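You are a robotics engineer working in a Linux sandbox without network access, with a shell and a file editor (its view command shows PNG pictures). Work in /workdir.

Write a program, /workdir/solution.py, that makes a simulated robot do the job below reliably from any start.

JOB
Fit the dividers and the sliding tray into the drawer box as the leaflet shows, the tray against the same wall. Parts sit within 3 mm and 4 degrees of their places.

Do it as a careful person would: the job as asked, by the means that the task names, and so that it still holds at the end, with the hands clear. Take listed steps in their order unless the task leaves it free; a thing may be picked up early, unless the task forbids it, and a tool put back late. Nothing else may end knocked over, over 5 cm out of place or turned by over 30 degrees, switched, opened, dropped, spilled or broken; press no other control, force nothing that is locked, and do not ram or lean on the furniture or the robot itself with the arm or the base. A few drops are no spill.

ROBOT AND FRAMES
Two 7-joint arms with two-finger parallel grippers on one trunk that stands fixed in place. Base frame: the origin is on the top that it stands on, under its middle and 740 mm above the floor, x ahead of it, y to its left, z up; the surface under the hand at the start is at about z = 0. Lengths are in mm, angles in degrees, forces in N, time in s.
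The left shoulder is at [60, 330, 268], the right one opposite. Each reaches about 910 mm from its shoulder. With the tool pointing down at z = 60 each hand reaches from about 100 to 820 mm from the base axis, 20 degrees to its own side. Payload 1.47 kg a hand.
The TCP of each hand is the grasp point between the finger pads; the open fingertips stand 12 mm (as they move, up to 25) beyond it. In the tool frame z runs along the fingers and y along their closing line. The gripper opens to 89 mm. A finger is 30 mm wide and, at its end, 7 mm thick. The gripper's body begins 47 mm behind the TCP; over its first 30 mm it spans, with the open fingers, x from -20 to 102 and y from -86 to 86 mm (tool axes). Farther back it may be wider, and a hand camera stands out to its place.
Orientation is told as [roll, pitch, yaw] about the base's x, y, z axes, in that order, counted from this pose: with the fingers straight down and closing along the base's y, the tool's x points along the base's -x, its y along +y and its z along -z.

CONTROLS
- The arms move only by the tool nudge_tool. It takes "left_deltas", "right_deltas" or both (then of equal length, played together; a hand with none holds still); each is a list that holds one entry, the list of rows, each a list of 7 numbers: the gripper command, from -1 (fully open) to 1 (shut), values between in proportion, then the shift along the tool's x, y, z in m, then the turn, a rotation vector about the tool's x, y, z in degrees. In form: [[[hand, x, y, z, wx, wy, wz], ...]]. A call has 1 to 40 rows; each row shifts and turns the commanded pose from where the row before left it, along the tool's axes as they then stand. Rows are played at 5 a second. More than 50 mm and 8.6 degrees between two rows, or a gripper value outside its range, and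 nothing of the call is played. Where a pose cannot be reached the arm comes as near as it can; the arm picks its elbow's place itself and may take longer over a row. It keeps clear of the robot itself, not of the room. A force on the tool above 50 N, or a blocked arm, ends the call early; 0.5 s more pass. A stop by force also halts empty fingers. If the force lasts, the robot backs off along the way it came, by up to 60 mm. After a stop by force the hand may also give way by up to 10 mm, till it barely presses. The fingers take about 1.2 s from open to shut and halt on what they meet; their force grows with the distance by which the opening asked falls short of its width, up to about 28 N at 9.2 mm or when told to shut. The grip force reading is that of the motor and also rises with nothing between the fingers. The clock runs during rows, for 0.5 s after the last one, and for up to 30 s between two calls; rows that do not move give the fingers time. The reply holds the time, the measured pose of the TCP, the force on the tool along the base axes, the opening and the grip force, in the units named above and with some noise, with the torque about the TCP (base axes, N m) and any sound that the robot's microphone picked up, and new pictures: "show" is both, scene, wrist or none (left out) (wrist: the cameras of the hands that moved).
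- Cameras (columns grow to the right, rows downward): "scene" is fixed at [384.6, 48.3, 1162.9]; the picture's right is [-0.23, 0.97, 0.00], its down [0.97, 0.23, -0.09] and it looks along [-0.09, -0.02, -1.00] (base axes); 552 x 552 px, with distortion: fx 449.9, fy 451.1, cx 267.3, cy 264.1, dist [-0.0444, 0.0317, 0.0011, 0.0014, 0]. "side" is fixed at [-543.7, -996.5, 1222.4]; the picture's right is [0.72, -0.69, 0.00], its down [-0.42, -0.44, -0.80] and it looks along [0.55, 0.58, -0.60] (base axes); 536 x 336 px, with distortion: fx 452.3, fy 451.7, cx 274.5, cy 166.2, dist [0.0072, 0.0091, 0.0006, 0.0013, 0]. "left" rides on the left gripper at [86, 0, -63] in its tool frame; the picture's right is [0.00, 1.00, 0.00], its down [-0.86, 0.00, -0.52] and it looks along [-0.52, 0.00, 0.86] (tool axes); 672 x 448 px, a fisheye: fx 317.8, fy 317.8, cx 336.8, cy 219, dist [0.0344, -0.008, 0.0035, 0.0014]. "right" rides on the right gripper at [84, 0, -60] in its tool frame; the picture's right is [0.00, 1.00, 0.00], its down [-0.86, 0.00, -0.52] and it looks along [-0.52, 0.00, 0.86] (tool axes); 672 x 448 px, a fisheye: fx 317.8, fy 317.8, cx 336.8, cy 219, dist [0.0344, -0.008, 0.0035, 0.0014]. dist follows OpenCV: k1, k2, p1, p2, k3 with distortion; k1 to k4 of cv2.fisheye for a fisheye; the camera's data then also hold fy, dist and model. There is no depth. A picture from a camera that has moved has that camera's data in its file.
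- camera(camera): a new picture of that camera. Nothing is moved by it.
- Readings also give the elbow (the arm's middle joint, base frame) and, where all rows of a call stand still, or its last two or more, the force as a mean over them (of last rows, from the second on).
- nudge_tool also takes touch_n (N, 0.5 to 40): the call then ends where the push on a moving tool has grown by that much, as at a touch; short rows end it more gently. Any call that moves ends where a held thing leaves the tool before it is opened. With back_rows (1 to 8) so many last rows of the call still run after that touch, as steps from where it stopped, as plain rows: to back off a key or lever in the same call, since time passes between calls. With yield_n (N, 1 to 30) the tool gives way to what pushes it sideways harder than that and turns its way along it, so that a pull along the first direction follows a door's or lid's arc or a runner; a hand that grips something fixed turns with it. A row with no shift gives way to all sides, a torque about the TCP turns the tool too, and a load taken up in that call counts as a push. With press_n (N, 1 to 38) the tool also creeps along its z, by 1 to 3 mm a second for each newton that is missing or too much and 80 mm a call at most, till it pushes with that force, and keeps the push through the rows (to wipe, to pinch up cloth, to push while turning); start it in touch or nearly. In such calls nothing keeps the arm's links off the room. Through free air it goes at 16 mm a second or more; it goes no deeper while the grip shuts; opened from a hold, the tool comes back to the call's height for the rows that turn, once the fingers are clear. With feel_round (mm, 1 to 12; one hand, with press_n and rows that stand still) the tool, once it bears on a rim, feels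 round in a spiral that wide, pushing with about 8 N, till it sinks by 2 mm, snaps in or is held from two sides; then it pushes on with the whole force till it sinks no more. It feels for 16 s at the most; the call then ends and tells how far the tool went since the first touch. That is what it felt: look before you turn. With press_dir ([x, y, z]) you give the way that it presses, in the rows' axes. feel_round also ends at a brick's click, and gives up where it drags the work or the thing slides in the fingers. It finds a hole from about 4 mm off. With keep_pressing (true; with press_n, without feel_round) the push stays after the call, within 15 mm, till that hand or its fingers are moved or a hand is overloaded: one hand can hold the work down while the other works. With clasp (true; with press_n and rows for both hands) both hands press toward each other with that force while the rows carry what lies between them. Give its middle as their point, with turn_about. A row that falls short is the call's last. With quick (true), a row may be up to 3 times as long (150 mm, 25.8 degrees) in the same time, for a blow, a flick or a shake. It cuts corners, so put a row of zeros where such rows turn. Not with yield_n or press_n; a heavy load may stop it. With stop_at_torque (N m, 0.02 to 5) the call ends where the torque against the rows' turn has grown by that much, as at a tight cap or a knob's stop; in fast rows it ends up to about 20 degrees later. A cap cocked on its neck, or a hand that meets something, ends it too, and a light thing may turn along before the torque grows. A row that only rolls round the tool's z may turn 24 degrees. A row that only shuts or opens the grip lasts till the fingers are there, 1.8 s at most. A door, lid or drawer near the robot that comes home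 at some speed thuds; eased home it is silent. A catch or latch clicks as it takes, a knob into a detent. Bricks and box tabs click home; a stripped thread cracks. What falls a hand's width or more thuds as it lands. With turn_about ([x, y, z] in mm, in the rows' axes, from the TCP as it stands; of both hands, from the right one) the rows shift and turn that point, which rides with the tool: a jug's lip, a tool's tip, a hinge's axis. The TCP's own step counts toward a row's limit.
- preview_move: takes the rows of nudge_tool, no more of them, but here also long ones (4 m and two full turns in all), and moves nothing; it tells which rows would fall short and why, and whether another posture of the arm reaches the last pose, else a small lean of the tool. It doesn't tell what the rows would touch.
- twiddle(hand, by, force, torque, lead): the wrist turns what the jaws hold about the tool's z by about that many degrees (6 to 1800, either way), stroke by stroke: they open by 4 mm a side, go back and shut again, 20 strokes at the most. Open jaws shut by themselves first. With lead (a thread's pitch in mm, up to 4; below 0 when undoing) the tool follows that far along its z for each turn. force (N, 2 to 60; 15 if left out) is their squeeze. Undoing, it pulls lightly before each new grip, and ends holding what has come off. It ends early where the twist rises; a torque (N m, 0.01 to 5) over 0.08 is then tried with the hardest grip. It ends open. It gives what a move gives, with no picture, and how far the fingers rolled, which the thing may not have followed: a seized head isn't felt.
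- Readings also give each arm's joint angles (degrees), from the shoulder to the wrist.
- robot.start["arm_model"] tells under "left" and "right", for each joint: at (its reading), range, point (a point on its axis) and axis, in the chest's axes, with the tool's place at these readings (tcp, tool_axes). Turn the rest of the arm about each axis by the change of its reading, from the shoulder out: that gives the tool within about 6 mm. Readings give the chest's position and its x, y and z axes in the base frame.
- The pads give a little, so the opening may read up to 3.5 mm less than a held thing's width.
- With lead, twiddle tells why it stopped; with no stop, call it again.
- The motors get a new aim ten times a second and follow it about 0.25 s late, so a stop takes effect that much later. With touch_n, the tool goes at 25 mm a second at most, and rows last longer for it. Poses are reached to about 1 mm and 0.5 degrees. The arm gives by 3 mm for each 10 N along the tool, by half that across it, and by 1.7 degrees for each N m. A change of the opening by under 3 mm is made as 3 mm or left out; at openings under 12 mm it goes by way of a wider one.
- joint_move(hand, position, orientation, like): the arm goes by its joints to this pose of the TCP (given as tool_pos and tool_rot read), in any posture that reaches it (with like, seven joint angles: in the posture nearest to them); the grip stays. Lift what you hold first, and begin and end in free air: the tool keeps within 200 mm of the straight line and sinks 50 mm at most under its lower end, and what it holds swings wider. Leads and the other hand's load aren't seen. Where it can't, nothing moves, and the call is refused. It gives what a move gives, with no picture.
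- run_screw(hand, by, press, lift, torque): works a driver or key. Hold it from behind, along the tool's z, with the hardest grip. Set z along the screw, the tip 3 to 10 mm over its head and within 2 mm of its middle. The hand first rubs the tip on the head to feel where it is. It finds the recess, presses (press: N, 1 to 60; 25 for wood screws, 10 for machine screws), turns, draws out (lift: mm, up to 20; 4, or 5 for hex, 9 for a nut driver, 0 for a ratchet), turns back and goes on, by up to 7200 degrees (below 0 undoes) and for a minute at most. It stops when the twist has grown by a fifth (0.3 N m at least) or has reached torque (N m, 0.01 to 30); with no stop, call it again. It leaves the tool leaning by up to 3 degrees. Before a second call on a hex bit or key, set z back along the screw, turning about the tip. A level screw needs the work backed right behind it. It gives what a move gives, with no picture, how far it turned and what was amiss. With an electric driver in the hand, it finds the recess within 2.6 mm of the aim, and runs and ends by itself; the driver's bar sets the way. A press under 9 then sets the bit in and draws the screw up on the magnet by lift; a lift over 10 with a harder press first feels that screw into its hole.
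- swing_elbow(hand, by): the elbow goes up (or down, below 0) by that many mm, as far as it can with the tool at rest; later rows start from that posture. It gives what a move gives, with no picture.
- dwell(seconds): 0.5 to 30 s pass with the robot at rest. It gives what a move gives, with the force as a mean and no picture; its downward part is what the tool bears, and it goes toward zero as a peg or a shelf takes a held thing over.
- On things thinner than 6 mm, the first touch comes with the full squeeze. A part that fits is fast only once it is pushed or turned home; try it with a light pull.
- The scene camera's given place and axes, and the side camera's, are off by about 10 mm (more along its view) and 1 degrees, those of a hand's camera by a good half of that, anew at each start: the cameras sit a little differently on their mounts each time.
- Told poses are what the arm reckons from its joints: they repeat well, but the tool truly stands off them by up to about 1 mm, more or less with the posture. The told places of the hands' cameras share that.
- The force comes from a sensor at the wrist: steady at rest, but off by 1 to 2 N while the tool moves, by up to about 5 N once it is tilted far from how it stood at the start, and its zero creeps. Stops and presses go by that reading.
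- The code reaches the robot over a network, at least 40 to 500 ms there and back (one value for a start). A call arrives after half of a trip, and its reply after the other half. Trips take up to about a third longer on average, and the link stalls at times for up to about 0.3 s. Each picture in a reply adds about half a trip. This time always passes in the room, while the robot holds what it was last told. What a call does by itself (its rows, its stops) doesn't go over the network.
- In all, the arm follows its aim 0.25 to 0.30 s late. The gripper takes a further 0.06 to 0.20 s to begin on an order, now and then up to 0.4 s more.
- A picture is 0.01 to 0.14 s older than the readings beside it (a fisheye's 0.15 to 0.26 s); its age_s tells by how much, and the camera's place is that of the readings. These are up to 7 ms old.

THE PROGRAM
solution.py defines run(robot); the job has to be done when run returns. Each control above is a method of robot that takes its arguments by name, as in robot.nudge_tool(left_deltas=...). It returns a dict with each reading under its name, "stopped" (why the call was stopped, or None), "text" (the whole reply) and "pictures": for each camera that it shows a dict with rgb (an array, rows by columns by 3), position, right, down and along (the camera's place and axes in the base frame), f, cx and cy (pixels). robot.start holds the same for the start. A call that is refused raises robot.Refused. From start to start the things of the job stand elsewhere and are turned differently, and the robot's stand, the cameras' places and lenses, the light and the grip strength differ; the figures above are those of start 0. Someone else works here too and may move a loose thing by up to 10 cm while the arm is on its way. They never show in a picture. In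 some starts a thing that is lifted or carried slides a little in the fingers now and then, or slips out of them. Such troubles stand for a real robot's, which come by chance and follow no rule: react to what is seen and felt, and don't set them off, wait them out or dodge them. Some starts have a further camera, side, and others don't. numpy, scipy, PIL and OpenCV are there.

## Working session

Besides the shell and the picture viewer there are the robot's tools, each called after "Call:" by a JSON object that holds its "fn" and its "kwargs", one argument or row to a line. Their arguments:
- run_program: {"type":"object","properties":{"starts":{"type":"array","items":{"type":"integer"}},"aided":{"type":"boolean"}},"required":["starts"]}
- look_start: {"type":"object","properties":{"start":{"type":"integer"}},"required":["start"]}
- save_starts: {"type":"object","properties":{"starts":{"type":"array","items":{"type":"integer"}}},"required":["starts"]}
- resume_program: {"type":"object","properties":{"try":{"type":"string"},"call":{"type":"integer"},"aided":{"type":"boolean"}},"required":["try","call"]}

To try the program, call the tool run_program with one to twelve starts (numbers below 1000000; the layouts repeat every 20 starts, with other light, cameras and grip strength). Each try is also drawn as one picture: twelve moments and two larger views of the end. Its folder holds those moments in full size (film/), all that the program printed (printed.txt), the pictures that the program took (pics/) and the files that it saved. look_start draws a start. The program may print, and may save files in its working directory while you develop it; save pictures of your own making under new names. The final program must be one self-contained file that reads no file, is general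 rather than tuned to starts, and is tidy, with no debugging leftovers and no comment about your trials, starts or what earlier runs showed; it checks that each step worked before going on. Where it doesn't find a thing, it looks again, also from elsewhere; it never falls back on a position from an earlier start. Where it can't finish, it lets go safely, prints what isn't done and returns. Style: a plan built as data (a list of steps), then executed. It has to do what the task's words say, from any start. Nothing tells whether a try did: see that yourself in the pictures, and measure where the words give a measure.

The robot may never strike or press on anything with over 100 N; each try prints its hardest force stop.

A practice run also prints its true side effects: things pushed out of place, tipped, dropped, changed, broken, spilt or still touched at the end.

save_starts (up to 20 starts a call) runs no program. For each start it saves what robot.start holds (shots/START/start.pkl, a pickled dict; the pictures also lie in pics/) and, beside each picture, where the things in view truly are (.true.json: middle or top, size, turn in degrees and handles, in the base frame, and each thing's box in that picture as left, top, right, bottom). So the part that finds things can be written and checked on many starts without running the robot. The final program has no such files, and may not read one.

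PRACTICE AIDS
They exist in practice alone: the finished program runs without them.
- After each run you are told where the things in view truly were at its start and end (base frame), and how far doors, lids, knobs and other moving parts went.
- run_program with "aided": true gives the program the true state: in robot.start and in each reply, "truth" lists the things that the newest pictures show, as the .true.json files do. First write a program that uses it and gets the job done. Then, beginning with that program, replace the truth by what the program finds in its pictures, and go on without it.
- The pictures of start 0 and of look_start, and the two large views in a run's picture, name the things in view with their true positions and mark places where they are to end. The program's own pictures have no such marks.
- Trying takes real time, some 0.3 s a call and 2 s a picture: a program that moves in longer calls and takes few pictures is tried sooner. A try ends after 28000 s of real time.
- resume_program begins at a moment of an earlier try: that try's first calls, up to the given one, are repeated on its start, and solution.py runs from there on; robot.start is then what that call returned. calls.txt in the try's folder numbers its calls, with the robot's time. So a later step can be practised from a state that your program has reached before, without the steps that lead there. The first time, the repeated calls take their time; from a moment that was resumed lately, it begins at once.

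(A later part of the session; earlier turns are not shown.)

Call:
{"fn": "run_program", "kwargs": {
  "starts": [100,101,102,103,104,105,106,107,108,109,110,111],
  "aided": true
}}

```text
start 100: the program ran to its end; ended at 446 s after 220 calls; force stops 0; side effects: none; picture: runs/008_start100/film.png
truly, at the start (base frame, mm): long divider middle [371.0, 393.0, 35.0], turned 0.0 degrees; long divider middle [371.0, 501.0, 35.0], turned 0.0 degrees; cross divider middle [371.0, 321.0, 35.0], turned 0.0 degrees; cross divider middle [371.0, 357.0, 35.0], turned 0.0 degrees; cross divider middle [371.0, 429.0, 35.0], turned 0.0 degrees; cross divider middle [371.0, 465.0, 35.0], turned 0.0 degrees; sliding tray middle [371.0, -121.0, 30.0], turned -90.0 degrees; tray divider middle [301.0, -214.0, 27.0], turned 0.0 degrees; tray divider middle [441.0, -214.0, 27.0], turned 0.0 degrees; tray divider middle [371.0, -254.0, 27.0], turned 0.0 degrees; drawer box middle [371.0, 124.0, 62.0], turned -90.0 degrees; carton leaflet middle [676.0, 295.0, 133.0], turned 90.0 degrees; drawer kit board middle [371.0, 124.0, 13.0], turned -90.0 degrees; drawer leaflet middle [639.0, -222.0, 133.0], turned -91.0 degrees
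truly, at the end (base frame, mm): long divider middle [341.0, 124.0, 43.0], turned -90.0 degrees; long divider middle [589.0, 545.0, 11.0], turned 56.0 degrees; cross divider middle [381.0, 40.0, 43.0], turned 0.0 degrees; cross divider middle [381.0, 96.0, 43.0], turned 0.0 degrees; cross divider middle [381.0, 152.0, 43.0], turned 0.0 degrees; cross divider middle [381.0, 208.0, 76.0], turned 0.0 degrees; sliding tray middle [371.0, -121.0, 30.0], turned -90.0 degrees; tray divider middle [301.0, -214.0, 27.0], turned 0.0 degrees; tray divider middle [441.0, -214.0, 27.0], turned 0.0 degrees; tray divider middle [371.0, -254.0, 27.0], turned 0.0 degrees; drawer box middle [371.0, 124.0, 62.0], turned -90.0 degrees; drawer leaflet middle [639.0, -222.0, 133.0], turned -91.0 degrees; drawer kit board middle [371.0, 124.0, 13.0], turned -90.0 degrees; carton leaflet middle [676.0, 295.0, 133.0], turned 90.0 degrees
cross divider: the part slipped out of the fingers
cross divider: the part slipped out of the fingers
cross divider: the part slipped out of the fingers
cross divider: the part slipped out of the fingers
sliding tray: the sliding tray is no longer where it was
sliding tray: the sliding tray is no longer where it was
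sliding tray: the sliding tray is no longer where it was
sliding tray: the sliding tray is no longer where it was
sliding tray: the sliding tray is no longer where it was
sliding tray: the sliding tray is no longer where it was
Not done: sliding tray, tray divider, tray divider, tray divider
BAD Step(part=Part(name='long divider', length=288.0, width=6.0, height=45.0, pale=True), host='box', place=(40.0, 0.0, 90.0))
DROP cross divider [369.6 321.4  98.5   0.1   0.  180. ] from [369.06 321.12  73.35   0.09  -0.09 180.  ]
DROP cross divider [369.3 321.8  97.8   0.    0.  180.2] from [369.27 321.55  72.5    0.     0.   180.18]
DROP cross divider [369.7 321.7  98.4   0.1   0.1 180. ] from [368.93 321.37  72.84   0.01  -0.04 180.12]
DROP cross divider [369.7 464.6  87.   -0.1  -0.1 180. ] from [369.17 464.43  61.72  -0.09  -0.09 180.03]
BAD Step(part=Part(name='cross divider', length=248.0, width=6.0, height=45.0, pale=False), host='box', place=(0.0, 84.0, 0.0))
clock 446.1

start 101: the program ran to its end; ended at 398 s after 184 calls; force stops 0; side effects: none; picture: runs/008_start101/film.png
truly, at the start (base frame, mm): long divider middle [371.0, 293.0, 35.0], turned 0.0 degrees; long divider middle [371.0, 401.0, 35.0], turned 0.0 degrees; cross divider middle [371.0, 221.0, 35.0], turned 0.0 degrees; cross divider middle [371.0, 257.0, 35.0], turned 0.0 degrees; cross divider middle [371.0, 329.0, 35.0], turned 0.0 degrees; cross divider middle [371.0, 365.0, 35.0], turned 0.0 degrees; sliding tray middle [371.0, -221.0, 30.0], turned -90.0 degrees; tray divider middle [301.0, -314.0, 27.0], turned 0.0 degrees; tray divider middle [441.0, -314.0, 27.0], turned 0.0 degrees; tray divider middle [371.0, -354.0, 27.0], turned 0.0 degrees; drawer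 box middle [371.0, 24.0, 62.0], turned -90.0 degrees; drawer kit board middle [371.0, 24.0, 13.0], turned -90.0 degrees; carton leaflet middle [676.0, 195.0, 133.0], turned 90.0 degrees; drawer leaflet middle [654.0, -298.0, 133.0], turned -91.0 degrees
truly, at the end (base frame, mm): long divider middle [341.0, 24.0, 66.0], turned -90.0 degrees; long divider middle [421.0, 24.0, 43.0], turned -90.0 degrees; cross divider middle [382.0, -60.0, 101.0], turned 0.0 degrees; cross divider middle [381.0, -4.0, 92.0], turned 0.0 degrees; cross divider middle [381.0, 52.0, 82.0], turned 0.0 degrees; cross divider middle [381.0, 108.0, 73.0], turned 0.0 degrees; sliding tray middle [371.0, -221.0, 30.0], turned -90.0 degrees; tray divider middle [301.0, -314.0, 27.0], turned 0.0 degrees; tray divider middle [441.0, -314.0, 27.0], turned 0.0 degrees; tray divider middle [371.0, -354.0, 27.0], turned 0.0 degrees; drawer leaflet middle [654.0, -298.0, 133.0], turned -91.0 degrees
sliding tray: the sliding tray is no longer where it was
sliding tray: the sliding tray is no longer where it was
sliding tray: the sliding tray is no longer where it was
sliding tray: the sliding tray is no longer where it was
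sliding tray: the sliding tray is no longer where it was
sliding tray: the sliding tray is no longer where it was
Not done: sliding tray, tray divider, tray divider, tray divider
BAD Step(part=Part(name='long divider', length=288.0, width=6.0, height=45.0, pale=True), host='box', place=(-40.0, 0.0, 90.0))
BAD Step(part=Part(name='cross divider', length=248.0, width=6.0, height=45.0, pale=False), host='box', place=(0.0, -84.0, 0.0))
BAD Step(part=Part(name='cross divider', length=248.0, width=6.0, height=45.0, pale=False), host='box', place=(0.0, -28.0, 0.0))
BAD Step(part=Part(name='cross divider', length=248.0, width=6.0, height=45.0, pale=False), host='box', place=(0.0, 28.0, 0.0))
BAD Step(part=Part(name='cross divider', length=248.0, width=6.0, height=45.0, pale=False), host='box', place=(0.0, 84.0, 0.0))
clock 397.8

start 102: the program ran to its end; ended at 407 s after 198 calls; force stops 0; side effects: none; picture: runs/008_start102/film.png
truly, at the start (base frame, mm): long divider middle [371.0, 343.0, 35.0], turned 0.0 degrees; long divider middle [371.0, 451.0, 35.0], turned 0.0 degrees; cross divider middle [371.0, 271.0, 35.0], turned 0.0 degrees; cross divider middle [371.0, 307.0, 35.0], turned 0.0 degrees; cross divider middle [371.0, 379.0, 35.0], turned 0.0 degrees; cross divider middle [371.0, 415.0, 35.0], turned 0.0 degrees; sliding tray middle [371.0, -171.0, 30.0], turned -90.0 degrees; tray divider middle [301.0, -264.0, 27.0], turned 0.0 degrees; tray divider middle [441.0, -264.0, 27.0], turned 0.0 degrees; tray divider middle [371.0, -304.0, 27.0], turned 0.0 degrees; drawer box middle [371.0, 74.0, 62.0], turned -90.0 degrees; drawer kit board middle [371.0, 74.0, 13.0], turned -90.0 degrees; drawer leaflet middle [656.0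, -278.0, 133.0], turned -91.0 degrees
truly, at the end (base frame, mm): long divider middle [341.0, 74.0, 66.0], turned -90.0 degrees; long divider middle [421.0, 74.0, 43.0], turned -90.0 degrees; cross divider middle [382.0, -9.0, 101.0], turned 0.0 degrees; cross divider middle [381.0, 47.0, 92.0], turned 0.0 degrees; cross divider middle [381.0, 102.0, 82.0], turned 0.0 degrees; cross divider middle [381.0, 158.0, 73.0], turned 0.0 degrees; sliding tray middle [316.0, -190.0, 30.0], turned -90.0 degrees; tray divider middle [301.0, -264.0, 27.0], turned 0.0 degrees; tray divider middle [441.0, -264.0, 27.0], turned 0.0 degrees; tray divider middle [371.0, -304.0, 27.0], turned 0.0 degrees; drawer leaflet middle [656.0, -278.0, 133.0], turned -91.0 degrees
cross divider: the part slipped out of the fingers
cross divider: the part slipped out of the fingers
sliding tray: the sliding tray is no longer where it was
sliding tray: the sliding tray is no longer where it was
sliding tray: the sliding tray is no longer where it was
sliding tray: the sliding tray is no longer where it was
sliding tray: the sliding tray is no longer where it was
sliding tray: the sliding tray is no longer where it was
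Not done: sliding tray, tray divider, tray divider, tray divider
BAD Step(part=Part(name='long divider', length=288.0, width=6.0, height=45.0, pale=True), host='box', place=(-40.0, 0.0, 90.0))
DROP cross divider [369.4 270.3 187.2  -0.1   0.1 180.1] from [369.85 270.23  72.54  -0.09   0.   179.98]
BAD Step(part=Part(name='cross divider', length=248.0, width=6.0, height=45.0, pale=False), host='box', place=(0.0, -84.0, 0.0))
BAD Step(part=Part(name='cross divider', length=248.0, width=6.0, height=45.0, pale=False), host='box', place=(0.0, -28.0, 0.0))
BAD Step(part=Part(name='cross divider', length=248.0, width=6.0, height=45.0, pale=False), host='box', place=(0.0, 28.0, 0.0))
DROP cross divider [401.8 256.4 178.   -0.2  -0.1 180. ] from [369.89 414.47  62.19   0.09   0.   179.9 ]
BAD Step(part=Part(name='cross divider', length=248.0, width=6.0, height=45.0, pale=False), host='box', place=(0.0, 84.0, 0.0))
clock 407.3

start 103: the program ran to its end; ended at 348 s after 146 calls; force stops 0; side effects: none; picture: runs/008_start103/film.png
truly, at the start (base frame, mm): long divider middle [371.0, 193.0, 35.0], turned 0.0 degrees; long divider middle [371.0, 301.0, 35.0], turned 0.0 degrees; cross divider middle [371.0, 121.0, 35.0], turned 0.0 degrees; cross divider middle [371.0, 157.0, 35.0], turned 0.0 degrees; cross divider middle [371.0, 229.0, 35.0], turned 0.0 degrees; cross divider middle [371.0, 265.0, 35.0], turned 0.0 degrees; sliding tray middle [371.0, -321.0, 30.0], turned -90.0 degrees; tray divider middle [301.0, -414.0, 27.0], turned 0.0 degrees; tray divider middle [441.0, -414.0, 27.0], turned 0.0 degrees; tray divider middle [371.0, -454.0, 27.0], turned 0.0 degrees; drawer box middle [371.0, -76.0, 62.0], turned -90.0 degrees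; drawer kit board middle [371.0, -76.0, 13.0], turned -90.0 degrees; drawer leaflet middle [648.0, -405.0, 133.0], turned -88.0 degrees; carton leaflet middle [676.0, 95.0, 133.0], turned 90.0 degrees
truly, at the end (base frame, mm): long divider middle [364.0, 168.0, 46.0], turned 0.0 degrees; long divider middle [341.0, -76.0, 43.0], turned -90.0 degrees; cross divider middle [371.0, 121.0, 35.0], turned 0.0 degrees; cross divider middle [371.0, 156.0, 35.0], turned 0.0 degrees; cross divider middle [371.0, 229.0, 35.0], turned 0.0 degrees; cross divider middle [371.0, 265.0, 35.0], turned 0.0 degrees; sliding tray middle [371.0, -321.0, 30.0], turned -90.0 degrees; tray divider middle [301.0, -414.0, 27.0], turned 0.0 degrees; tray divider middle [441.0, -414.0, 27.0], turned 0.0 degrees; tray divider middle [371.0, -454.0, 27.0], turned 0.0 degrees; drawer leaflet middle [648.0, -405.0, 133.0], turned -88.0 degrees
long divider: the long divider would not go in
long divider: the part slipped out of the fingers
long divider: no long divider was found
long divider: no long divider was found
long divider: no long divider was found
long divider: no long divider was found
long divider: no long divider was found
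long divider: no long divider was found
Not done: long divider, cross divider, cross divider, cross divider, cross divider, sliding tray, tray divider, tray divider, tray divider
DROP long divider [360.7  88.7 177.    0.1   0.1 151.8] from [370.67 193.52  61.62   0.     0.09 180.19]
clock 347.5

start 104: the program ran to its end; ended at 363 s after 178 calls; force stops 0; side effects: none; picture: runs/008_start104/film.png
truly, at the start (base frame, mm): long divider middle [371.0, 293.0, 35.0], turned 0.0 degrees; long divider middle [371.0, 401.0, 35.0], turned 0.0 degrees; cross divider middle [371.0, 221.0, 35.0], turned 0.0 degrees; cross divider middle [371.0, 257.0, 35.0], turned 0.0 degrees; cross divider middle [371.0, 329.0, 35.0], turned 0.0 degrees; cross divider middle [371.0, 365.0, 35.0], turned 0.0 degrees; sliding tray middle [371.0, -221.0, 30.0], turned -90.0 degrees; tray divider middle [301.0, -314.0, 27.0], turned 0.0 degrees; tray divider middle [441.0, -314.0, 27.0], turned 0.0 degrees; tray divider middle [371.0, -354.0, 27.0], turned 0.0 degrees; drawer box middle [371.0, 24.0, 62.0], turned -90.0 degrees; drawer kit board middle [371.0, 24.0, 13.0], turned -90.0 degrees; drawer leaflet middle [645.0, -311.0, 133.0], turned -91.0 degrees; carton leaflet middle [676.0, 195.0, 133.0], turned 90.0 degrees
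truly, at the end (base frame, mm): long divider middle [341.0, 24.0, 43.0], turned -90.0 degrees; long divider middle [421.0, 24.0, 43.0], turned -90.0 degrees; cross divider middle [381.0, -60.0, 43.0], turned 0.0 degrees; cross divider middle [382.0, -4.0, 43.0], turned 0.0 degrees; cross divider middle [382.0, 52.0, 43.0], turned 0.0 degrees; cross divider middle [382.0, 108.0, 43.0], turned 0.0 degrees; sliding tray middle [371.0, -221.0, 30.0], turned -90.0 degrees; tray divider middle [301.0, -314.0, 27.0], turned 0.0 degrees; tray divider middle [441.0, -314.0, 27.0], turned 0.0 degrees; tray divider middle [371.0, -354.0, 27.0], turned 0.0 degrees; drawer leaflet middle [645.0, -311.0, 133.0], turned -91.0 degrees
sliding tray: the sliding tray is no longer where it was
sliding tray: the sliding tray is no longer where it was
sliding tray: the sliding tray is no longer where it was
sliding tray: the sliding tray is no longer where it was
sliding tray: the sliding tray is no longer where it was
sliding tray: the sliding tray is no longer where it was
Not done: sliding tray, tray divider, tray divider, tray divider

clock 362.8

start 105: the program ran to its end; ended at 470 s after 246 calls; force stops 0; side effects: none; picture: runs/008_start105/film.png
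truly, at the start (base frame, mm): long divider middle [371.0, 343.0, 35.0], turned 0.0 degrees; long divider middle [371.0, 451.0, 35.0], turned 0.0 degrees; cross divider middle [371.0, 271.0, 35.0], turned 0.0 degrees; cross divider middle [371.0, 307.0, 35.0], turned 0.0 degrees; cross divider middle [371.0, 379.0, 35.0], turned 0.0 degrees; cross divider middle [371.0, 415.0, 35.0], turned 0.0 degrees; sliding tray middle [371.0, -171.0, 30.0], turned -90.0 degrees; tray divider middle [301.0, -264.0, 27.0], turned 0.0 degrees; tray divider middle [441.0, -264.0, 27.0], turned 0.0 degrees; tray divider middle [371.0, -304.0, 27.0], turned 0.0 degrees; drawer box middle [371.0, 74.0, 62.0], turned -90.0 degrees; drawer kit board middle [371.0, 74.0, 13.0], turned -90.0 degrees; drawer leaflet middle [644.0, -264.0, 133.0], turned -89.0 degrees
truly, at the end (base frame, mm): long divider middle [341.0, 74.0, 43.0], turned -90.0 degrees; long divider middle [421.0, 74.0, 43.0], turned -90.0 degrees; cross divider middle [381.0, -10.0, 43.0], turned 0.0 degrees; cross divider middle [381.0, 46.0, 43.0], turned 0.0 degrees; cross divider middle [381.0, 102.0, 43.0], turned 0.0 degrees; cross divider middle [381.0, 158.0, 43.0], turned 0.0 degrees; sliding tray middle [371.0, -171.0, 30.0], turned -90.0 degrees; tray divider middle [301.0, -264.0, 27.0], turned 0.0 degrees; tray divider middle [441.0, -264.0, 27.0], turned 0.0 degrees; tray divider middle [371.0, -304.0, 27.0], turned 0.0 degrees; drawer leaflet middle [644.0, -264.0, 133.0], turned -89.0 degrees
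cross divider: the cross divider would not go in
sliding tray: the sliding tray is no longer where it was
sliding tray: the sliding tray is no longer where it was
sliding tray: the sliding tray is no longer where it was
sliding tray: the sliding tray is no longer where it was
sliding tray: the sliding tray is no longer where it was
sliding tray: the sliding tray is no longer where it was
Not done: sliding tray, tray divider, tray divider, tray divider

clock 469.6

start 106: the program ran to its end; ended at 334 s after 166 calls; force stops 0; side effects: none; picture: runs/008_start106/film.png
truly, at the start (base frame, mm): long divider middle [371.0, 293.0, 35.0], turned 0.0 degrees; long divider middle [371.0, 401.0, 35.0], turned 0.0 degrees; cross divider middle [371.0, 221.0, 35.0], turned 0.0 degrees; cross divider middle [371.0, 257.0, 35.0], turned 0.0 degrees; cross divider middle [371.0, 329.0, 35.0], turned 0.0 degrees; cross divider middle [371.0, 365.0, 35.0], turned 0.0 degrees; sliding tray middle [371.0, -221.0, 30.0], turned -90.0 degrees; tray divider middle [301.0, -314.0, 27.0], turned 0.0 degrees; tray divider middle [441.0, -314.0, 27.0], turned 0.0 degrees; tray divider middle [371.0, -354.0, 27.0], turned 0.0 degrees; drawer box middle [371.0, 24.0, 62.0], turned -90.0 degrees; drawer kit board middle [371.0, 24.0, 13.0], turned -90.0 degrees; carton leaflet middle [676.0, 195.0, 133.0], turned 90.0 degrees; drawer leaflet middle [652.0, -313.0, 133.0], turned -89.0 degrees
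truly, at the end (base frame, mm): long divider middle [341.0, 24.0, 43.0], turned -90.0 degrees; long divider middle [421.0, 24.0, 43.0], turned -90.0 degrees; cross divider middle [381.0, -60.0, 43.0], turned 0.0 degrees; cross divider middle [381.0, -4.0, 43.0], turned 0.0 degrees; cross divider middle [381.0, 52.0, 43.0], turned 0.0 degrees; cross divider middle [381.0, 108.0, 43.0], turned 0.0 degrees; sliding tray middle [371.0, -221.0, 30.0], turned -90.0 degrees; tray divider middle [301.0, -314.0, 27.0], turned 0.0 degrees; tray divider middle [441.0, -314.0, 27.0], turned 0.0 degrees; tray divider middle [371.0, -354.0, 27.0], turned 0.0 degrees; drawer leaflet middle [652.0, -313.0, 133.0], turned -89.0 degrees
sliding tray: the sliding tray is no longer where it was
sliding tray: the sliding tray is no longer where it was
sliding tray: the sliding tray is no longer where it was
sliding tray: the sliding tray is no longer where it was
sliding tray: the sliding tray is no longer where it was
sliding tray: the sliding tray is no longer where it was
Not done: sliding tray, tray divider, tray divider, tray divider

clock 333.9

start 107: the program ran to its end; ended at 407 s after 227 calls; force stops 0; side effects: none; picture: runs/008_start107/film.png
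truly, at the start (base frame, mm): long divider middle [371.0, 343.0, 35.0], turned 0.0 degrees; long divider middle [371.0, 451.0, 35.0], turned 0.0 degrees; cross divider middle [371.0, 271.0, 35.0], turned 0.0 degrees; cross divider middle [371.0, 307.0, 35.0], turned 0.0 degrees; cross divider middle [371.0, 379.0, 35.0], turned 0.0 degrees; cross divider middle [371.0, 415.0, 35.0], turned 0.0 degrees; sliding tray middle [371.0, -171.0, 30.0], turned -90.0 degrees; tray divider middle [301.0, -264.0, 27.0], turned 0.0 degrees; tray divider middle [441.0, -264.0, 27.0], turned 0.0 degrees; tray divider middle [371.0, -304.0, 27.0], turned 0.0 degrees; drawer box middle [371.0, 74.0, 62.0], turned -90.0 degrees; drawer kit board middle [371.0, 74.0, 13.0], turned -90.0 degrees; drawer leaflet middle [648.0, -271.0, 133.0], turned -90.0 degrees; carton leaflet middle [676.0, 245.0, 133.0], turned 90.0 degrees
truly, at the end (base frame, mm): long divider middle [341.0, 74.0, 43.0], turned -90.0 degrees; long divider middle [421.0, 74.0, 43.0], turned -90.0 degrees; cross divider middle [381.0, -10.0, 76.0], turned 0.0 degrees; cross divider middle [381.0, 46.0, 43.0], turned 0.0 degrees; cross divider middle [381.0, 102.0, 43.0], turned 0.0 degrees; cross divider middle [382.0, 158.0, 43.0], turned 0.0 degrees; sliding tray middle [371.0, -171.0, 30.0], turned -90.0 degrees; tray divider middle [301.0, -264.0, 27.0], turned 0.0 degrees; tray divider middle [441.0, -264.0, 27.0], turned 0.0 degrees; tray divider middle [371.0, -304.0, 27.0], turned 0.0 degrees; drawer leaflet middle [648.0, -271.0, 133.0], turned -90.0 degrees
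sliding tray: the sliding tray is no longer where it was
sliding tray: the sliding tray is no longer where it was
sliding tray: the sliding tray is no longer where it was
sliding tray: the sliding tray is no longer where it was
sliding tray: the sliding tray is no longer where it was
sliding tray: the sliding tray is no longer where it was
Not done: sliding tray, tray divider, tray divider, tray divider
BAD Step(part=Part(name='cross divider', length=248.0, width=6.0, height=45.0, pale=False), host='box', place=(0.0, -84.0, 0.0))
clock 406.8

start 108: the program ran to its end; ended at 355 s after 167 calls; force stops 0; side effects: none; picture: runs/008_start108/film.png
truly, at the start (base frame, mm): long divider middle [371.0, 293.0, 35.0], turned 0.0 degrees; long divider middle [371.0, 401.0, 35.0], turned 0.0 degrees; cross divider middle [371.0, 221.0, 35.0], turned 0.0 degrees; cross divider middle [371.0, 257.0, 35.0], turned 0.0 degrees; cross divider middle [371.0, 329.0, 35.0], turned 0.0 degrees; cross divider middle [371.0, 365.0, 35.0], turned 0.0 degrees; sliding tray middle [371.0, -221.0, 30.0], turned -90.0 degrees; tray divider middle [301.0, -314.0, 27.0], turned 0.0 degrees; tray divider middle [441.0, -314.0, 27.0], turned 0.0 degrees; tray divider middle [371.0, -354.0, 27.0], turned 0.0 degrees; drawer box middle [371.0, 24.0, 62.0], turned -90.0 degrees; drawer kit board middle [371.0, 24.0, 13.0], turned -90.0 degrees; carton leaflet middle [676.0, 195.0, 133.0], turned 90.0 degrees; drawer leaflet middle [640.0, -324.0, 133.0], turned -89.0 degrees
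truly, at the end (base frame, mm): long divider middle [341.0, 24.0, 43.0], turned -90.0 degrees; long divider middle [421.0, 24.0, 43.0], turned -90.0 degrees; cross divider middle [381.0, -60.0, 43.0], turned 0.0 degrees; cross divider middle [381.0, -4.0, 43.0], turned 0.0 degrees; cross divider middle [381.0, 52.0, 43.0], turned 0.0 degrees; cross divider middle [381.0, 108.0, 43.0], turned 0.0 degrees; sliding tray middle [371.0, -221.0, 30.0], turned -90.0 degrees; tray divider middle [301.0, -314.0, 27.0], turned 0.0 degrees; tray divider middle [441.0, -314.0, 27.0], turned 0.0 degrees; tray divider middle [371.0, -354.0, 27.0], turned 0.0 degrees; drawer leaflet middle [640.0, -324.0, 133.0], turned -89.0 degrees
cross divider: the cross divider is no longer where it was
sliding tray: the sliding tray is no longer where it was
sliding tray: the sliding tray is no longer where it was
sliding tray: the sliding tray is no longer where it was
sliding tray: the sliding tray is no longer where it was
sliding tray: the sliding tray is no longer where it was
sliding tray: the sliding tray is no longer where it was
Not done: sliding tray, tray divider, tray divider, tray divider

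clock 355.2

start 109: the program ran to its end; ended at 369 s after 180 calls; force stops 0; side effects: none; picture: runs/008_start109/film.png
truly, at the start (base frame, mm): long divider middle [371.0, 293.0, 35.0], turned 0.0 degrees; long divider middle [371.0, 401.0, 35.0], turned 0.0 degrees; cross divider middle [371.0, 221.0, 35.0], turned 0.0 degrees; cross divider middle [371.0, 257.0, 35.0], turned 0.0 degrees; cross divider middle [371.0, 329.0, 35.0], turned 0.0 degrees; cross divider middle [371.0, 365.0, 35.0], turned 0.0 degrees; sliding tray middle [371.0, -221.0, 30.0], turned -90.0 degrees; tray divider middle [301.0, -314.0, 27.0], turned 0.0 degrees; tray divider middle [441.0, -314.0, 27.0], turned 0.0 degrees; tray divider middle [371.0, -354.0, 27.0], turned 0.0 degrees; drawer box middle [371.0, 24.0, 62.0], turned -90.0 degrees; drawer kit board middle [371.0, 24.0, 13.0], turned -90.0 degrees; drawer leaflet middle [652.0, -306.0, 133.0], turned -91.0 degrees; carton leaflet middle [676.0, 195.0, 133.0], turned 90.0 degrees
truly, at the end (base frame, mm): long divider middle [341.0, 24.0, 66.0], turned -90.0 degrees; long divider middle [421.0, 23.0, 43.0], turned -90.0 degrees; cross divider middle [382.0, -60.0, 101.0], turned 0.0 degrees; cross divider middle [381.0, -3.0, 110.0], turned 0.0 degrees; cross divider middle [381.0, 52.0, 82.0], turned 0.0 degrees; cross divider middle [381.0, 108.0, 73.0], turned 0.0 degrees; sliding tray middle [371.0, -221.0, 30.0], turned -90.0 degrees; tray divider middle [301.0, -314.0, 27.0], turned 0.0 degrees; tray divider middle [441.0, -314.0, 27.0], turned 0.0 degrees; tray divider middle [371.0, -354.0, 27.0], turned 0.0 degrees; drawer leaflet middle [652.0, -306.0, 133.0], turned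 -91.0 degrees
sliding tray: the sliding tray is no longer where it was
sliding tray: the sliding tray is no longer where it was
sliding tray: the sliding tray is no longer where it was
sliding tray: the sliding tray is no longer where it was
sliding tray: the sliding tray is no longer where it was
sliding tray: the sliding tray is no longer where it was
Not done: sliding tray, tray divider, tray divider, tray divider
BAD Step(part=Part(name='long divider', length=288.0, width=6.0, height=45.0, pale=True), host='box', place=(-40.0, 0.0, 90.0))
BAD Step(part=Part(name='cross divider', length=248.0, width=6.0, height=45.0, pale=False), host='box', place=(0.0, -84.0, 0.0))
BAD Step(part=Part(name='cross divider', length=248.0, width=6.0, height=45.0, pale=False), host='box', place=(0.0, -28.0, 0.0))
BAD Step(part=Part(name='cross divider', length=248.0, width=6.0, height=45.0, pale=False), host='box', place=(0.0, 28.0, 0.0))
BAD Step(part=Part(name='cross divider', length=248.0, width=6.0, height=45.0, pale=False), host='box', place=(0.0, 84.0, 0.0))
clock 368.9

start 110: the program ran to its end; ended at 423 s after 210 calls; force stops 0; side effects: none; picture: runs/008_start110/film.png
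truly, at the start (base frame, mm): long divider middle [371.0, 243.0, 35.0], turned 0.0 degrees; long divider middle [371.0, 351.0, 35.0], turned 0.0 degrees; cross divider middle [371.0, 171.0, 35.0], turned 0.0 degrees; cross divider middle [371.0, 207.0, 35.0], turned 0.0 degrees; cross divider middle [371.0, 279.0, 35.0], turned 0.0 degrees; cross divider middle [371.0, 315.0, 35.0], turned 0.0 degrees; sliding tray middle [371.0, -271.0, 30.0], turned -90.0 degrees; tray divider middle [301.0, -364.0, 27.0], turned 0.0 degrees; tray divider middle [441.0, -364.0, 27.0], turned 0.0 degrees; tray divider middle [371.0, -404.0, 27.0], turned 0.0 degrees; drawer box middle [371.0, -26.0, 62.0], turned -90.0 degrees; carton leaflet middle [676.0, 145.0, 133.0], turned 90.0 degrees; drawer kit board middle [371.0, -26.0, 13.0], turned -90.0 degrees
truly, at the end (base frame, mm): long divider middle [341.0, -26.0, 43.0], turned -90.0 degrees; long divider middle [421.0, -26.0, 43.0], turned -90.0 degrees; cross divider middle [381.0, -110.0, 43.0], turned 0.0 degrees; cross divider middle [381.0, -54.0, 43.0], turned 0.0 degrees; cross divider middle [381.0, 3.0, 43.0], turned 0.0 degrees; cross divider middle [381.0, 59.0, 43.0], turned 0.0 degrees; sliding tray middle [319.0, -288.0, 30.0], turned -90.0 degrees; tray divider middle [301.0, -364.0, 27.0], turned 0.0 degrees; tray divider middle [441.0, -364.0, 27.0], turned 0.0 degrees; tray divider middle [371.0, -404.0, 27.0], turned 0.0 degrees; drawer leaflet middle [659.0, -362.0, 133.0], turned -89.0 degrees
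sliding tray: the sliding tray is no longer where it was
sliding tray: the sliding tray is no longer where it was
sliding tray: the sliding tray is no longer where it was
sliding tray: the sliding tray is no longer where it was
sliding tray: the sliding tray is no longer where it was
sliding tray: the sliding tray is no longer where it was
Not done: sliding tray, tray divider, tray divider, tray divider

clock 423.0

start 111: the program ran to its end; ended at 379 s after 194 calls; force stops 0; side effects: none; picture: runs/008_start111/film.png
truly, at the start (base frame, mm): long divider middle [371.0, 293.0, 35.0], turned 0.0 degrees; long divider middle [371.0, 401.0, 35.0], turned 0.0 degrees; cross divider middle [371.0, 221.0, 35.0], turned 0.0 degrees; cross divider middle [371.0, 257.0, 35.0], turned 0.0 degrees; cross divider middle [371.0, 329.0, 35.0], turned 0.0 degrees; cross divider middle [371.0, 365.0, 35.0], turned 0.0 degrees; sliding tray middle [371.0, -221.0, 30.0], turned -90.0 degrees; tray divider middle [301.0, -314.0, 27.0], turned 0.0 degrees; tray divider middle [441.0, -314.0, 27.0], turned 0.0 degrees; tray divider middle [371.0, -354.0, 27.0], turned 0.0 degrees; drawer box middle [371.0, 24.0, 62.0], turned -90.0 degrees; drawer kit board middle [371.0, 24.0, 13.0], turned -90.0 degrees; carton leaflet middle [676.0, 195.0, 133.0], turned 90.0 degrees
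truly, at the end (base frame, mm): long divider middle [341.0, 24.0, 68.0], turned -90.0 degrees; long divider middle [421.0, 24.0, 68.0], turned -90.0 degrees; cross divider middle [381.0, -59.0, 106.0], turned 0.0 degrees; cross divider middle [381.0, -4.0, 96.0], turned 0.0 degrees; cross divider middle [381.0, 52.0, 85.0], turned 0.0 degrees; cross divider middle [381.0, 108.0, 75.0], turned 0.0 degrees; sliding tray middle [371.0, -221.0, 30.0], turned -90.0 degrees; tray divider middle [301.0, -314.0, 27.0], turned 0.0 degrees; tray divider middle [441.0, -314.0, 27.0], turned 0.0 degrees; tray divider middle [371.0, -354.0, 27.0], turned 0.0 degrees; drawer leaflet middle [652.0, -325.0, 133.0], turned -92.0 degrees
sliding tray: no sliding tray was found
sliding tray: no sliding tray was found
sliding tray: no sliding tray was found
sliding tray: no sliding tray was found
sliding tray: no sliding tray was found
sliding tray: no sliding tray was found
Not done: sliding tray, tray divider, tray divider, tray divider
BAD Step(part=Part(name='long divider', length=288.0, width=6.0, height=45.0, pale=True), host='box', place=(-40.0, 0.0, 90.0))
BAD Step(part=Part(name='long divider', length=288.0, width=6.0, height=45.0, pale=True), host='box', place=(40.0, 0.0, 90.0))
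BAD Step(part=Part(name='cross divider', length=248.0, width=6.0, height=45.0, pale=False), host='box', place=(0.0, -84.0, 0.0))
BAD Step(part=Part(name='cross divider', length=248.0, width=6.0, height=45.0, pale=False), host='box', place=(0.0, -28.0, 0.0))
BAD Step(part=Part(name='cross divider', length=248.0, width=6.0, height=45.0, pale=False), host='box', place=(0.0, 28.0, 0.0))
BAD Step(part=Part(name='cross divider', length=248.0, width=6.0, height=45.0, pale=False), host='box', place=(0.0, 84.0, 0.0))
clock 378.7
```

```bash
cd /workdir; for s in 100 101 102 103 104 105 106 107 108 109 110 111; do echo "--- $s"; grep -E "^(=== step|SNAG|bottom|pressed|TROUBLE)" runs/008_start$s/log.txt | sed -E 's/=== step ([0-9]+).*/\n\1:/; s/(long|cross) divider \([^)]*\)//; s/TROUBLE.*/T/' | tr '\n' ' ' | sed -E 's/ ([0-9]:)/\n\1/g; s/bottom/b/g; s/pressed/p/g; s/True//g; s/SNAG /S/g' | cut -c1-260; echo; done
```

```text
--- 100

0: b 76.20 p -0.90  
1: b 89.60 S -0.70 0.08 0.00 1.60 b 83.00 S -0.00 1.79 0.00 -5.00 b 79.60 p 12.50  
2: T T T b 42.30 p -0.80  
3: b -0.10 p -0.70  
4: b 82.00 p -1.00  
5: T b 82.30 p 36.60  
6: T T T T T T 

--- 101

0: b 82.40 p 29.10  
1: b 83.20 S 1.25 0.63 0.00 -4.80 b 83.10 S -0.79 -1.52 0.00 -4.90 b 82.40 p -0.30  
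2: b 82.70 p 60.80  
3: b 81.20 p 50.10  
4: b 82.80 p 40.30  
5: b 42.80 p 30.40  
6: T T T T T T 

--- 102

0: b 82.90 p 28.10  
1: b 17.10 p -1.30  
2: T b 63.80 p 59.80  
3: b 82.30 p 49.60  
4: b 86.50 S 0.16 -0.15 0.00 -1.50 b 47.00 p 39.50  
5: T b 35.84 p 29.70  
6: T T T T T T 

--- 103

0: b 90.60 S 0.28 -0.30 0.00 2.60 b 93.30 S -0.00 -0.18 1.50 5.30 b 89.50 S -0.00 0.20 -1.50 1.50 T T b 82.50 p -0.60  
1: T T T T T T 

--- 104

0: b -0.30 p -1.40  
1: b -0.20 p -1.40  
2: b 83.10 S 0.32 -0.39 0.00 -4.90 b 82.10 p -1.40  
3: b 22.90 p -1.40  
4: b -0.10 p -1.50  
5: b -0.50 p -1.20  
6: T T T T T T 

--- 105

0: b 83.40 S -0.14 -0.23 0.00 -4.60 b 83.00 S 0.41 0.27 1.50 -5.00 b 82.00 p -0.90  
1: b 83.90 S -0.43 0.03 0.00 -4.10 b 83.50 S 0.81 0.74 0.00 -4.50 b 84.00 S -0.57 0.24 0.00 -4.00 b 83.20 S 0.13 0.93 0.00 -4.80 b 82.00 p -0.90  
2: b 82.30 p -0.90  
3: b 83.30 S -0.16 0.20 0.00 -4.70 b 83.40 S -0.00 0.60 1.50 -4.60 b 83.70 S -0.03 -0.10 -1.50 -4.30 T b 83.10 S -0.32 -0.26 0.00 -4.90 b 82.80 p -0.90  
4: b 82.70 p -0.90  
5: b 82.90 p -0.80  
6: T T T T T T 

--- 106

0: b 72.50 p -1.00  
1: b 57.30 p -1.00  
2: b 20.50 p -1.30  
3: b -0.10 p -1.00  
4: b 75.20 p -0.90  
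5: b 81.60 p -1.10  
6: T T T T T T 

--- 107

0: b 84.10 S -0.93 -0.02 0.00 -3.90 b 83.10 S -0.55 1.21 0.00 -4.90 b 83.80 S 1.08 3.01 0.00 -4.20 b 83.20 S 0.48 2.61 0.00 -4.80 b 82.60 p -0.40  
1: b 83.50 S 0.42 0.32 0.00 -4.50 b 82.80 p -0.60  
2: b 80.10 p 37.70  
3: b -0.00 p -0.50  
4: b 43.90 p -0.40  
5: b 100.60 S 0.97 0.11 0.00 12.60 b 100.30 S -0.07 -1.09 0.00 12.30 b 98.20 S -0.81 -0.19 1.50 10.20 b 37.90 p -0.70  
6: T T T T T T 

--- 108

0: b 82.20 p -0.30  
1: b 0.90 p -0.10  
2: b 20.80 p 0.00  
3: T b 0.80 p 0.00  
4: b 0.20 p -0.10  
5: b 0.60 p -0.50  
6: T T T T T T 

--- 109

0: b 82.60 p 28.70  
1: b 0.50 p -1.00  
2: b 82.60 p 59.80  
3: b 82.30 p 70.40  
4: b 53.30 p 39.90  
5: b 83.10 S 0.48 0.08 0.00 -4.90 b 82.10 p 29.90  
6: T T T T T T 

--- 110

0: b 83.40 S -0.91 0.03 0.00 -4.60 b 83.10 S 0.27 1.55 0.00 -4.90 b 0.90 p -0.80  
1: b 83.00 p -0.70  
2: b 20.40 p -0.70  
3: b 81.50 p -0.80  
4: b 0.10 p -0.90  
5: b 83.00 S -0.00 -0.13 0.00 -5.00 b 83.10 S 1.15 0.12 1.50 -4.90 b 83.20 S 0.15 -1.08 1.50 -4.80 b 84.50 S -0.43 -0.49 -1.50 -3.50 b 83.10 S -0.54 -0.08 -1.50 -4.90 b 75.50 p -0.60  
6: T T T T T T 

--- 111

0: b 82.60 p 28.60  
1: b 81.00 p 28.70  
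2: b 64.70 p 63.30  
3: b 53.70 p 52.70  
4: b 64.20 p 42.20  
5: b 33.00 p 31.70  
6: T T T T T T 
```

```bash
cd /workdir && awk '/=== step 0/,/=== step 1/' runs/008_start101/log.txt | sed -n '/^close/,$p' | cut -c1-190
```

```text
close [371.12 292.65  57.     0.     0.   179.97] 1.00 1.00 [-0.08 -0.01  0.    0.    0.    0.03]
  . l [371.12 292.65  88.94   0.     0.   179.97] err [-0.02 -0.35 -0.24 -0.1   0.1  -0.07] f [ 0.1 -0.5 -0.2] [ 0.06  0.02 -0.01] gap 19.70 t 48.20  
  . l [371.11 292.48  62.06  -0.05   0.05 179.94] err [-0.41 -0.18 -0.36 -0.05 -0.05 -0.04] f [ 0.1 -0.1 -0.1] [0.02 0.02 0.  ] gap 19.70 t 50.40  
  . l [370.9  292.39  61.88  -0.08   0.03 179.92] err [-0.1   0.11 -0.18 -0.12 -0.03  0.08] f [ 0.   0.7 -0.1] [ 0.04 -0.02  0.06] gap 6.10 t 52.50 PIC 
held [371.12 291.84  57.     0.     0.   179.82] 0.96 0.00 [ 0.   -0.82  0.    0.    0.   -0.16] [-0.32  0.68 -4.7   0.2   0.   -0.18]
  . l [370.85 292.44  86.79  -0.14   0.01 179.96] err [ 0.25 -0.54  0.31  0.04 -0.01 -0.06] f [ 0.2 -0.4 -0.4] [0.05 0.03 0.01] gap 6.10 t 54.30  
  . l [370.98 292.17 177.7   -0.12   0.01 179.93] err [-0.28  0.33  0.    0.02 -0.01 -0.03] f [-0.4 -0.3 -0.5] [ 0.05 -0.07  0.  ] gap 6.10 t 56.00  
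TRUE held long divider [  0.14  -0.26 -26.9 ] hold [-0.32  0.68 -4.7   0.2   0.   -0.18] -90.00 0
TRUE host sliding tray [371.0, -221.0, 30.0] -90.00
TRUE host drawer box [371.0, 24.0, 62.0] -90.00
  . l [341.94 -38.75 177.7   -0.2   -0.    90.19] err [-0.34 -0.35  0.2  -0.1   0.1   0.21] f [-0.3 -0.3 -0.7] [ 0.04 -0.05  0.  ] gap 6.10 t 59.70 PIC 
host box [381.19  22.4  108.24   0.     0.     0.02] 0.97 0.97 [-0.08 -0.53  0.24  0.    0.    0.01]
  . l [341.86  22.71 171.7   -0.2    0.    90.2 ] err [ 0.34 -0.21  0.3  -0.1  -0.1   0.  ] f [ 0.1 -0.6 -0.5] [0.09 0.   0.  ] gap 6.10 t 61.30  
offer [-0.21 -0.35  0.3  -0.1  -0.1   0.  ] 0.00 0.00
  . l [342.03  22.6   66.85  -0.25  -0.05  90.2 ] err [-0.33  0.2  85.25 -0.05 -0.05  0.1 ] f [-0.6 -0.1 -0.3] [ 0.03 -0.01  0.01] gap 6.10 t 63.60  stopped in row 7 (left hand): the force o
bottom 82.40
  . l [341.7  22.8  68.7  -0.3  -0.1  90.3] err [ 0.5  0.5 61.9  0.2  0.3  0. ] f [-0.5 -0.5 -0.5] [0.06 0.01 0.06] gap 6.10 t 65.90  stopped in row 8 (left hand): the force on the tool chan
  . l [342.2  23.3 130.6  -0.1   0.2  90.3] err [ 0.2  0.1  0.1  0.  -0.  -0.4] f [ 0.   0.  -0.1] [0.02 0.01 0.  ] gap 13.90 t 67.80  
  . l [342.3   23.35 154.65  -0.1    0.2   90.1 ] err [-0.1   0.05  0.15 -0.1   0.   -0.3 ] f [-0.1 -0.1 -0.1] [ 0.01 -0.02  0.  ] gap 13.90 t 68.80  
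  . l [342.25  23.38 154.72  -0.15   0.2   89.95] err [ 0.35 -0.07  0.18  0.05  0.   -0.05] f [0.  0.1 0.1] [-0.02  0.01 -0.02] gap 0.00 t 70.70  
  . l [342.43  23.34  84.    -0.12   0.2   89.92] err [ 0.38 -0.84 35.1   0.02  0.   -0.12] f [-0.3 -0.3  0.1] [ 0.04 -0.03  0.01] gap 0.00 t 73.80  stopped in row 11 (left hand): the force 
pressed 29.10 True
BAD Step(part=Part(name='long divider', length=288.0, width=6.0, height=45.0, pale=True), host='box', place=(-40.0, 0.0, 90.0))
=== step 1 Step(part=Part(name='long divider', length=288.0, width=6.0, height=45.0, pale=True), host='box', place=(40.0, 0.0, 90.0))
```

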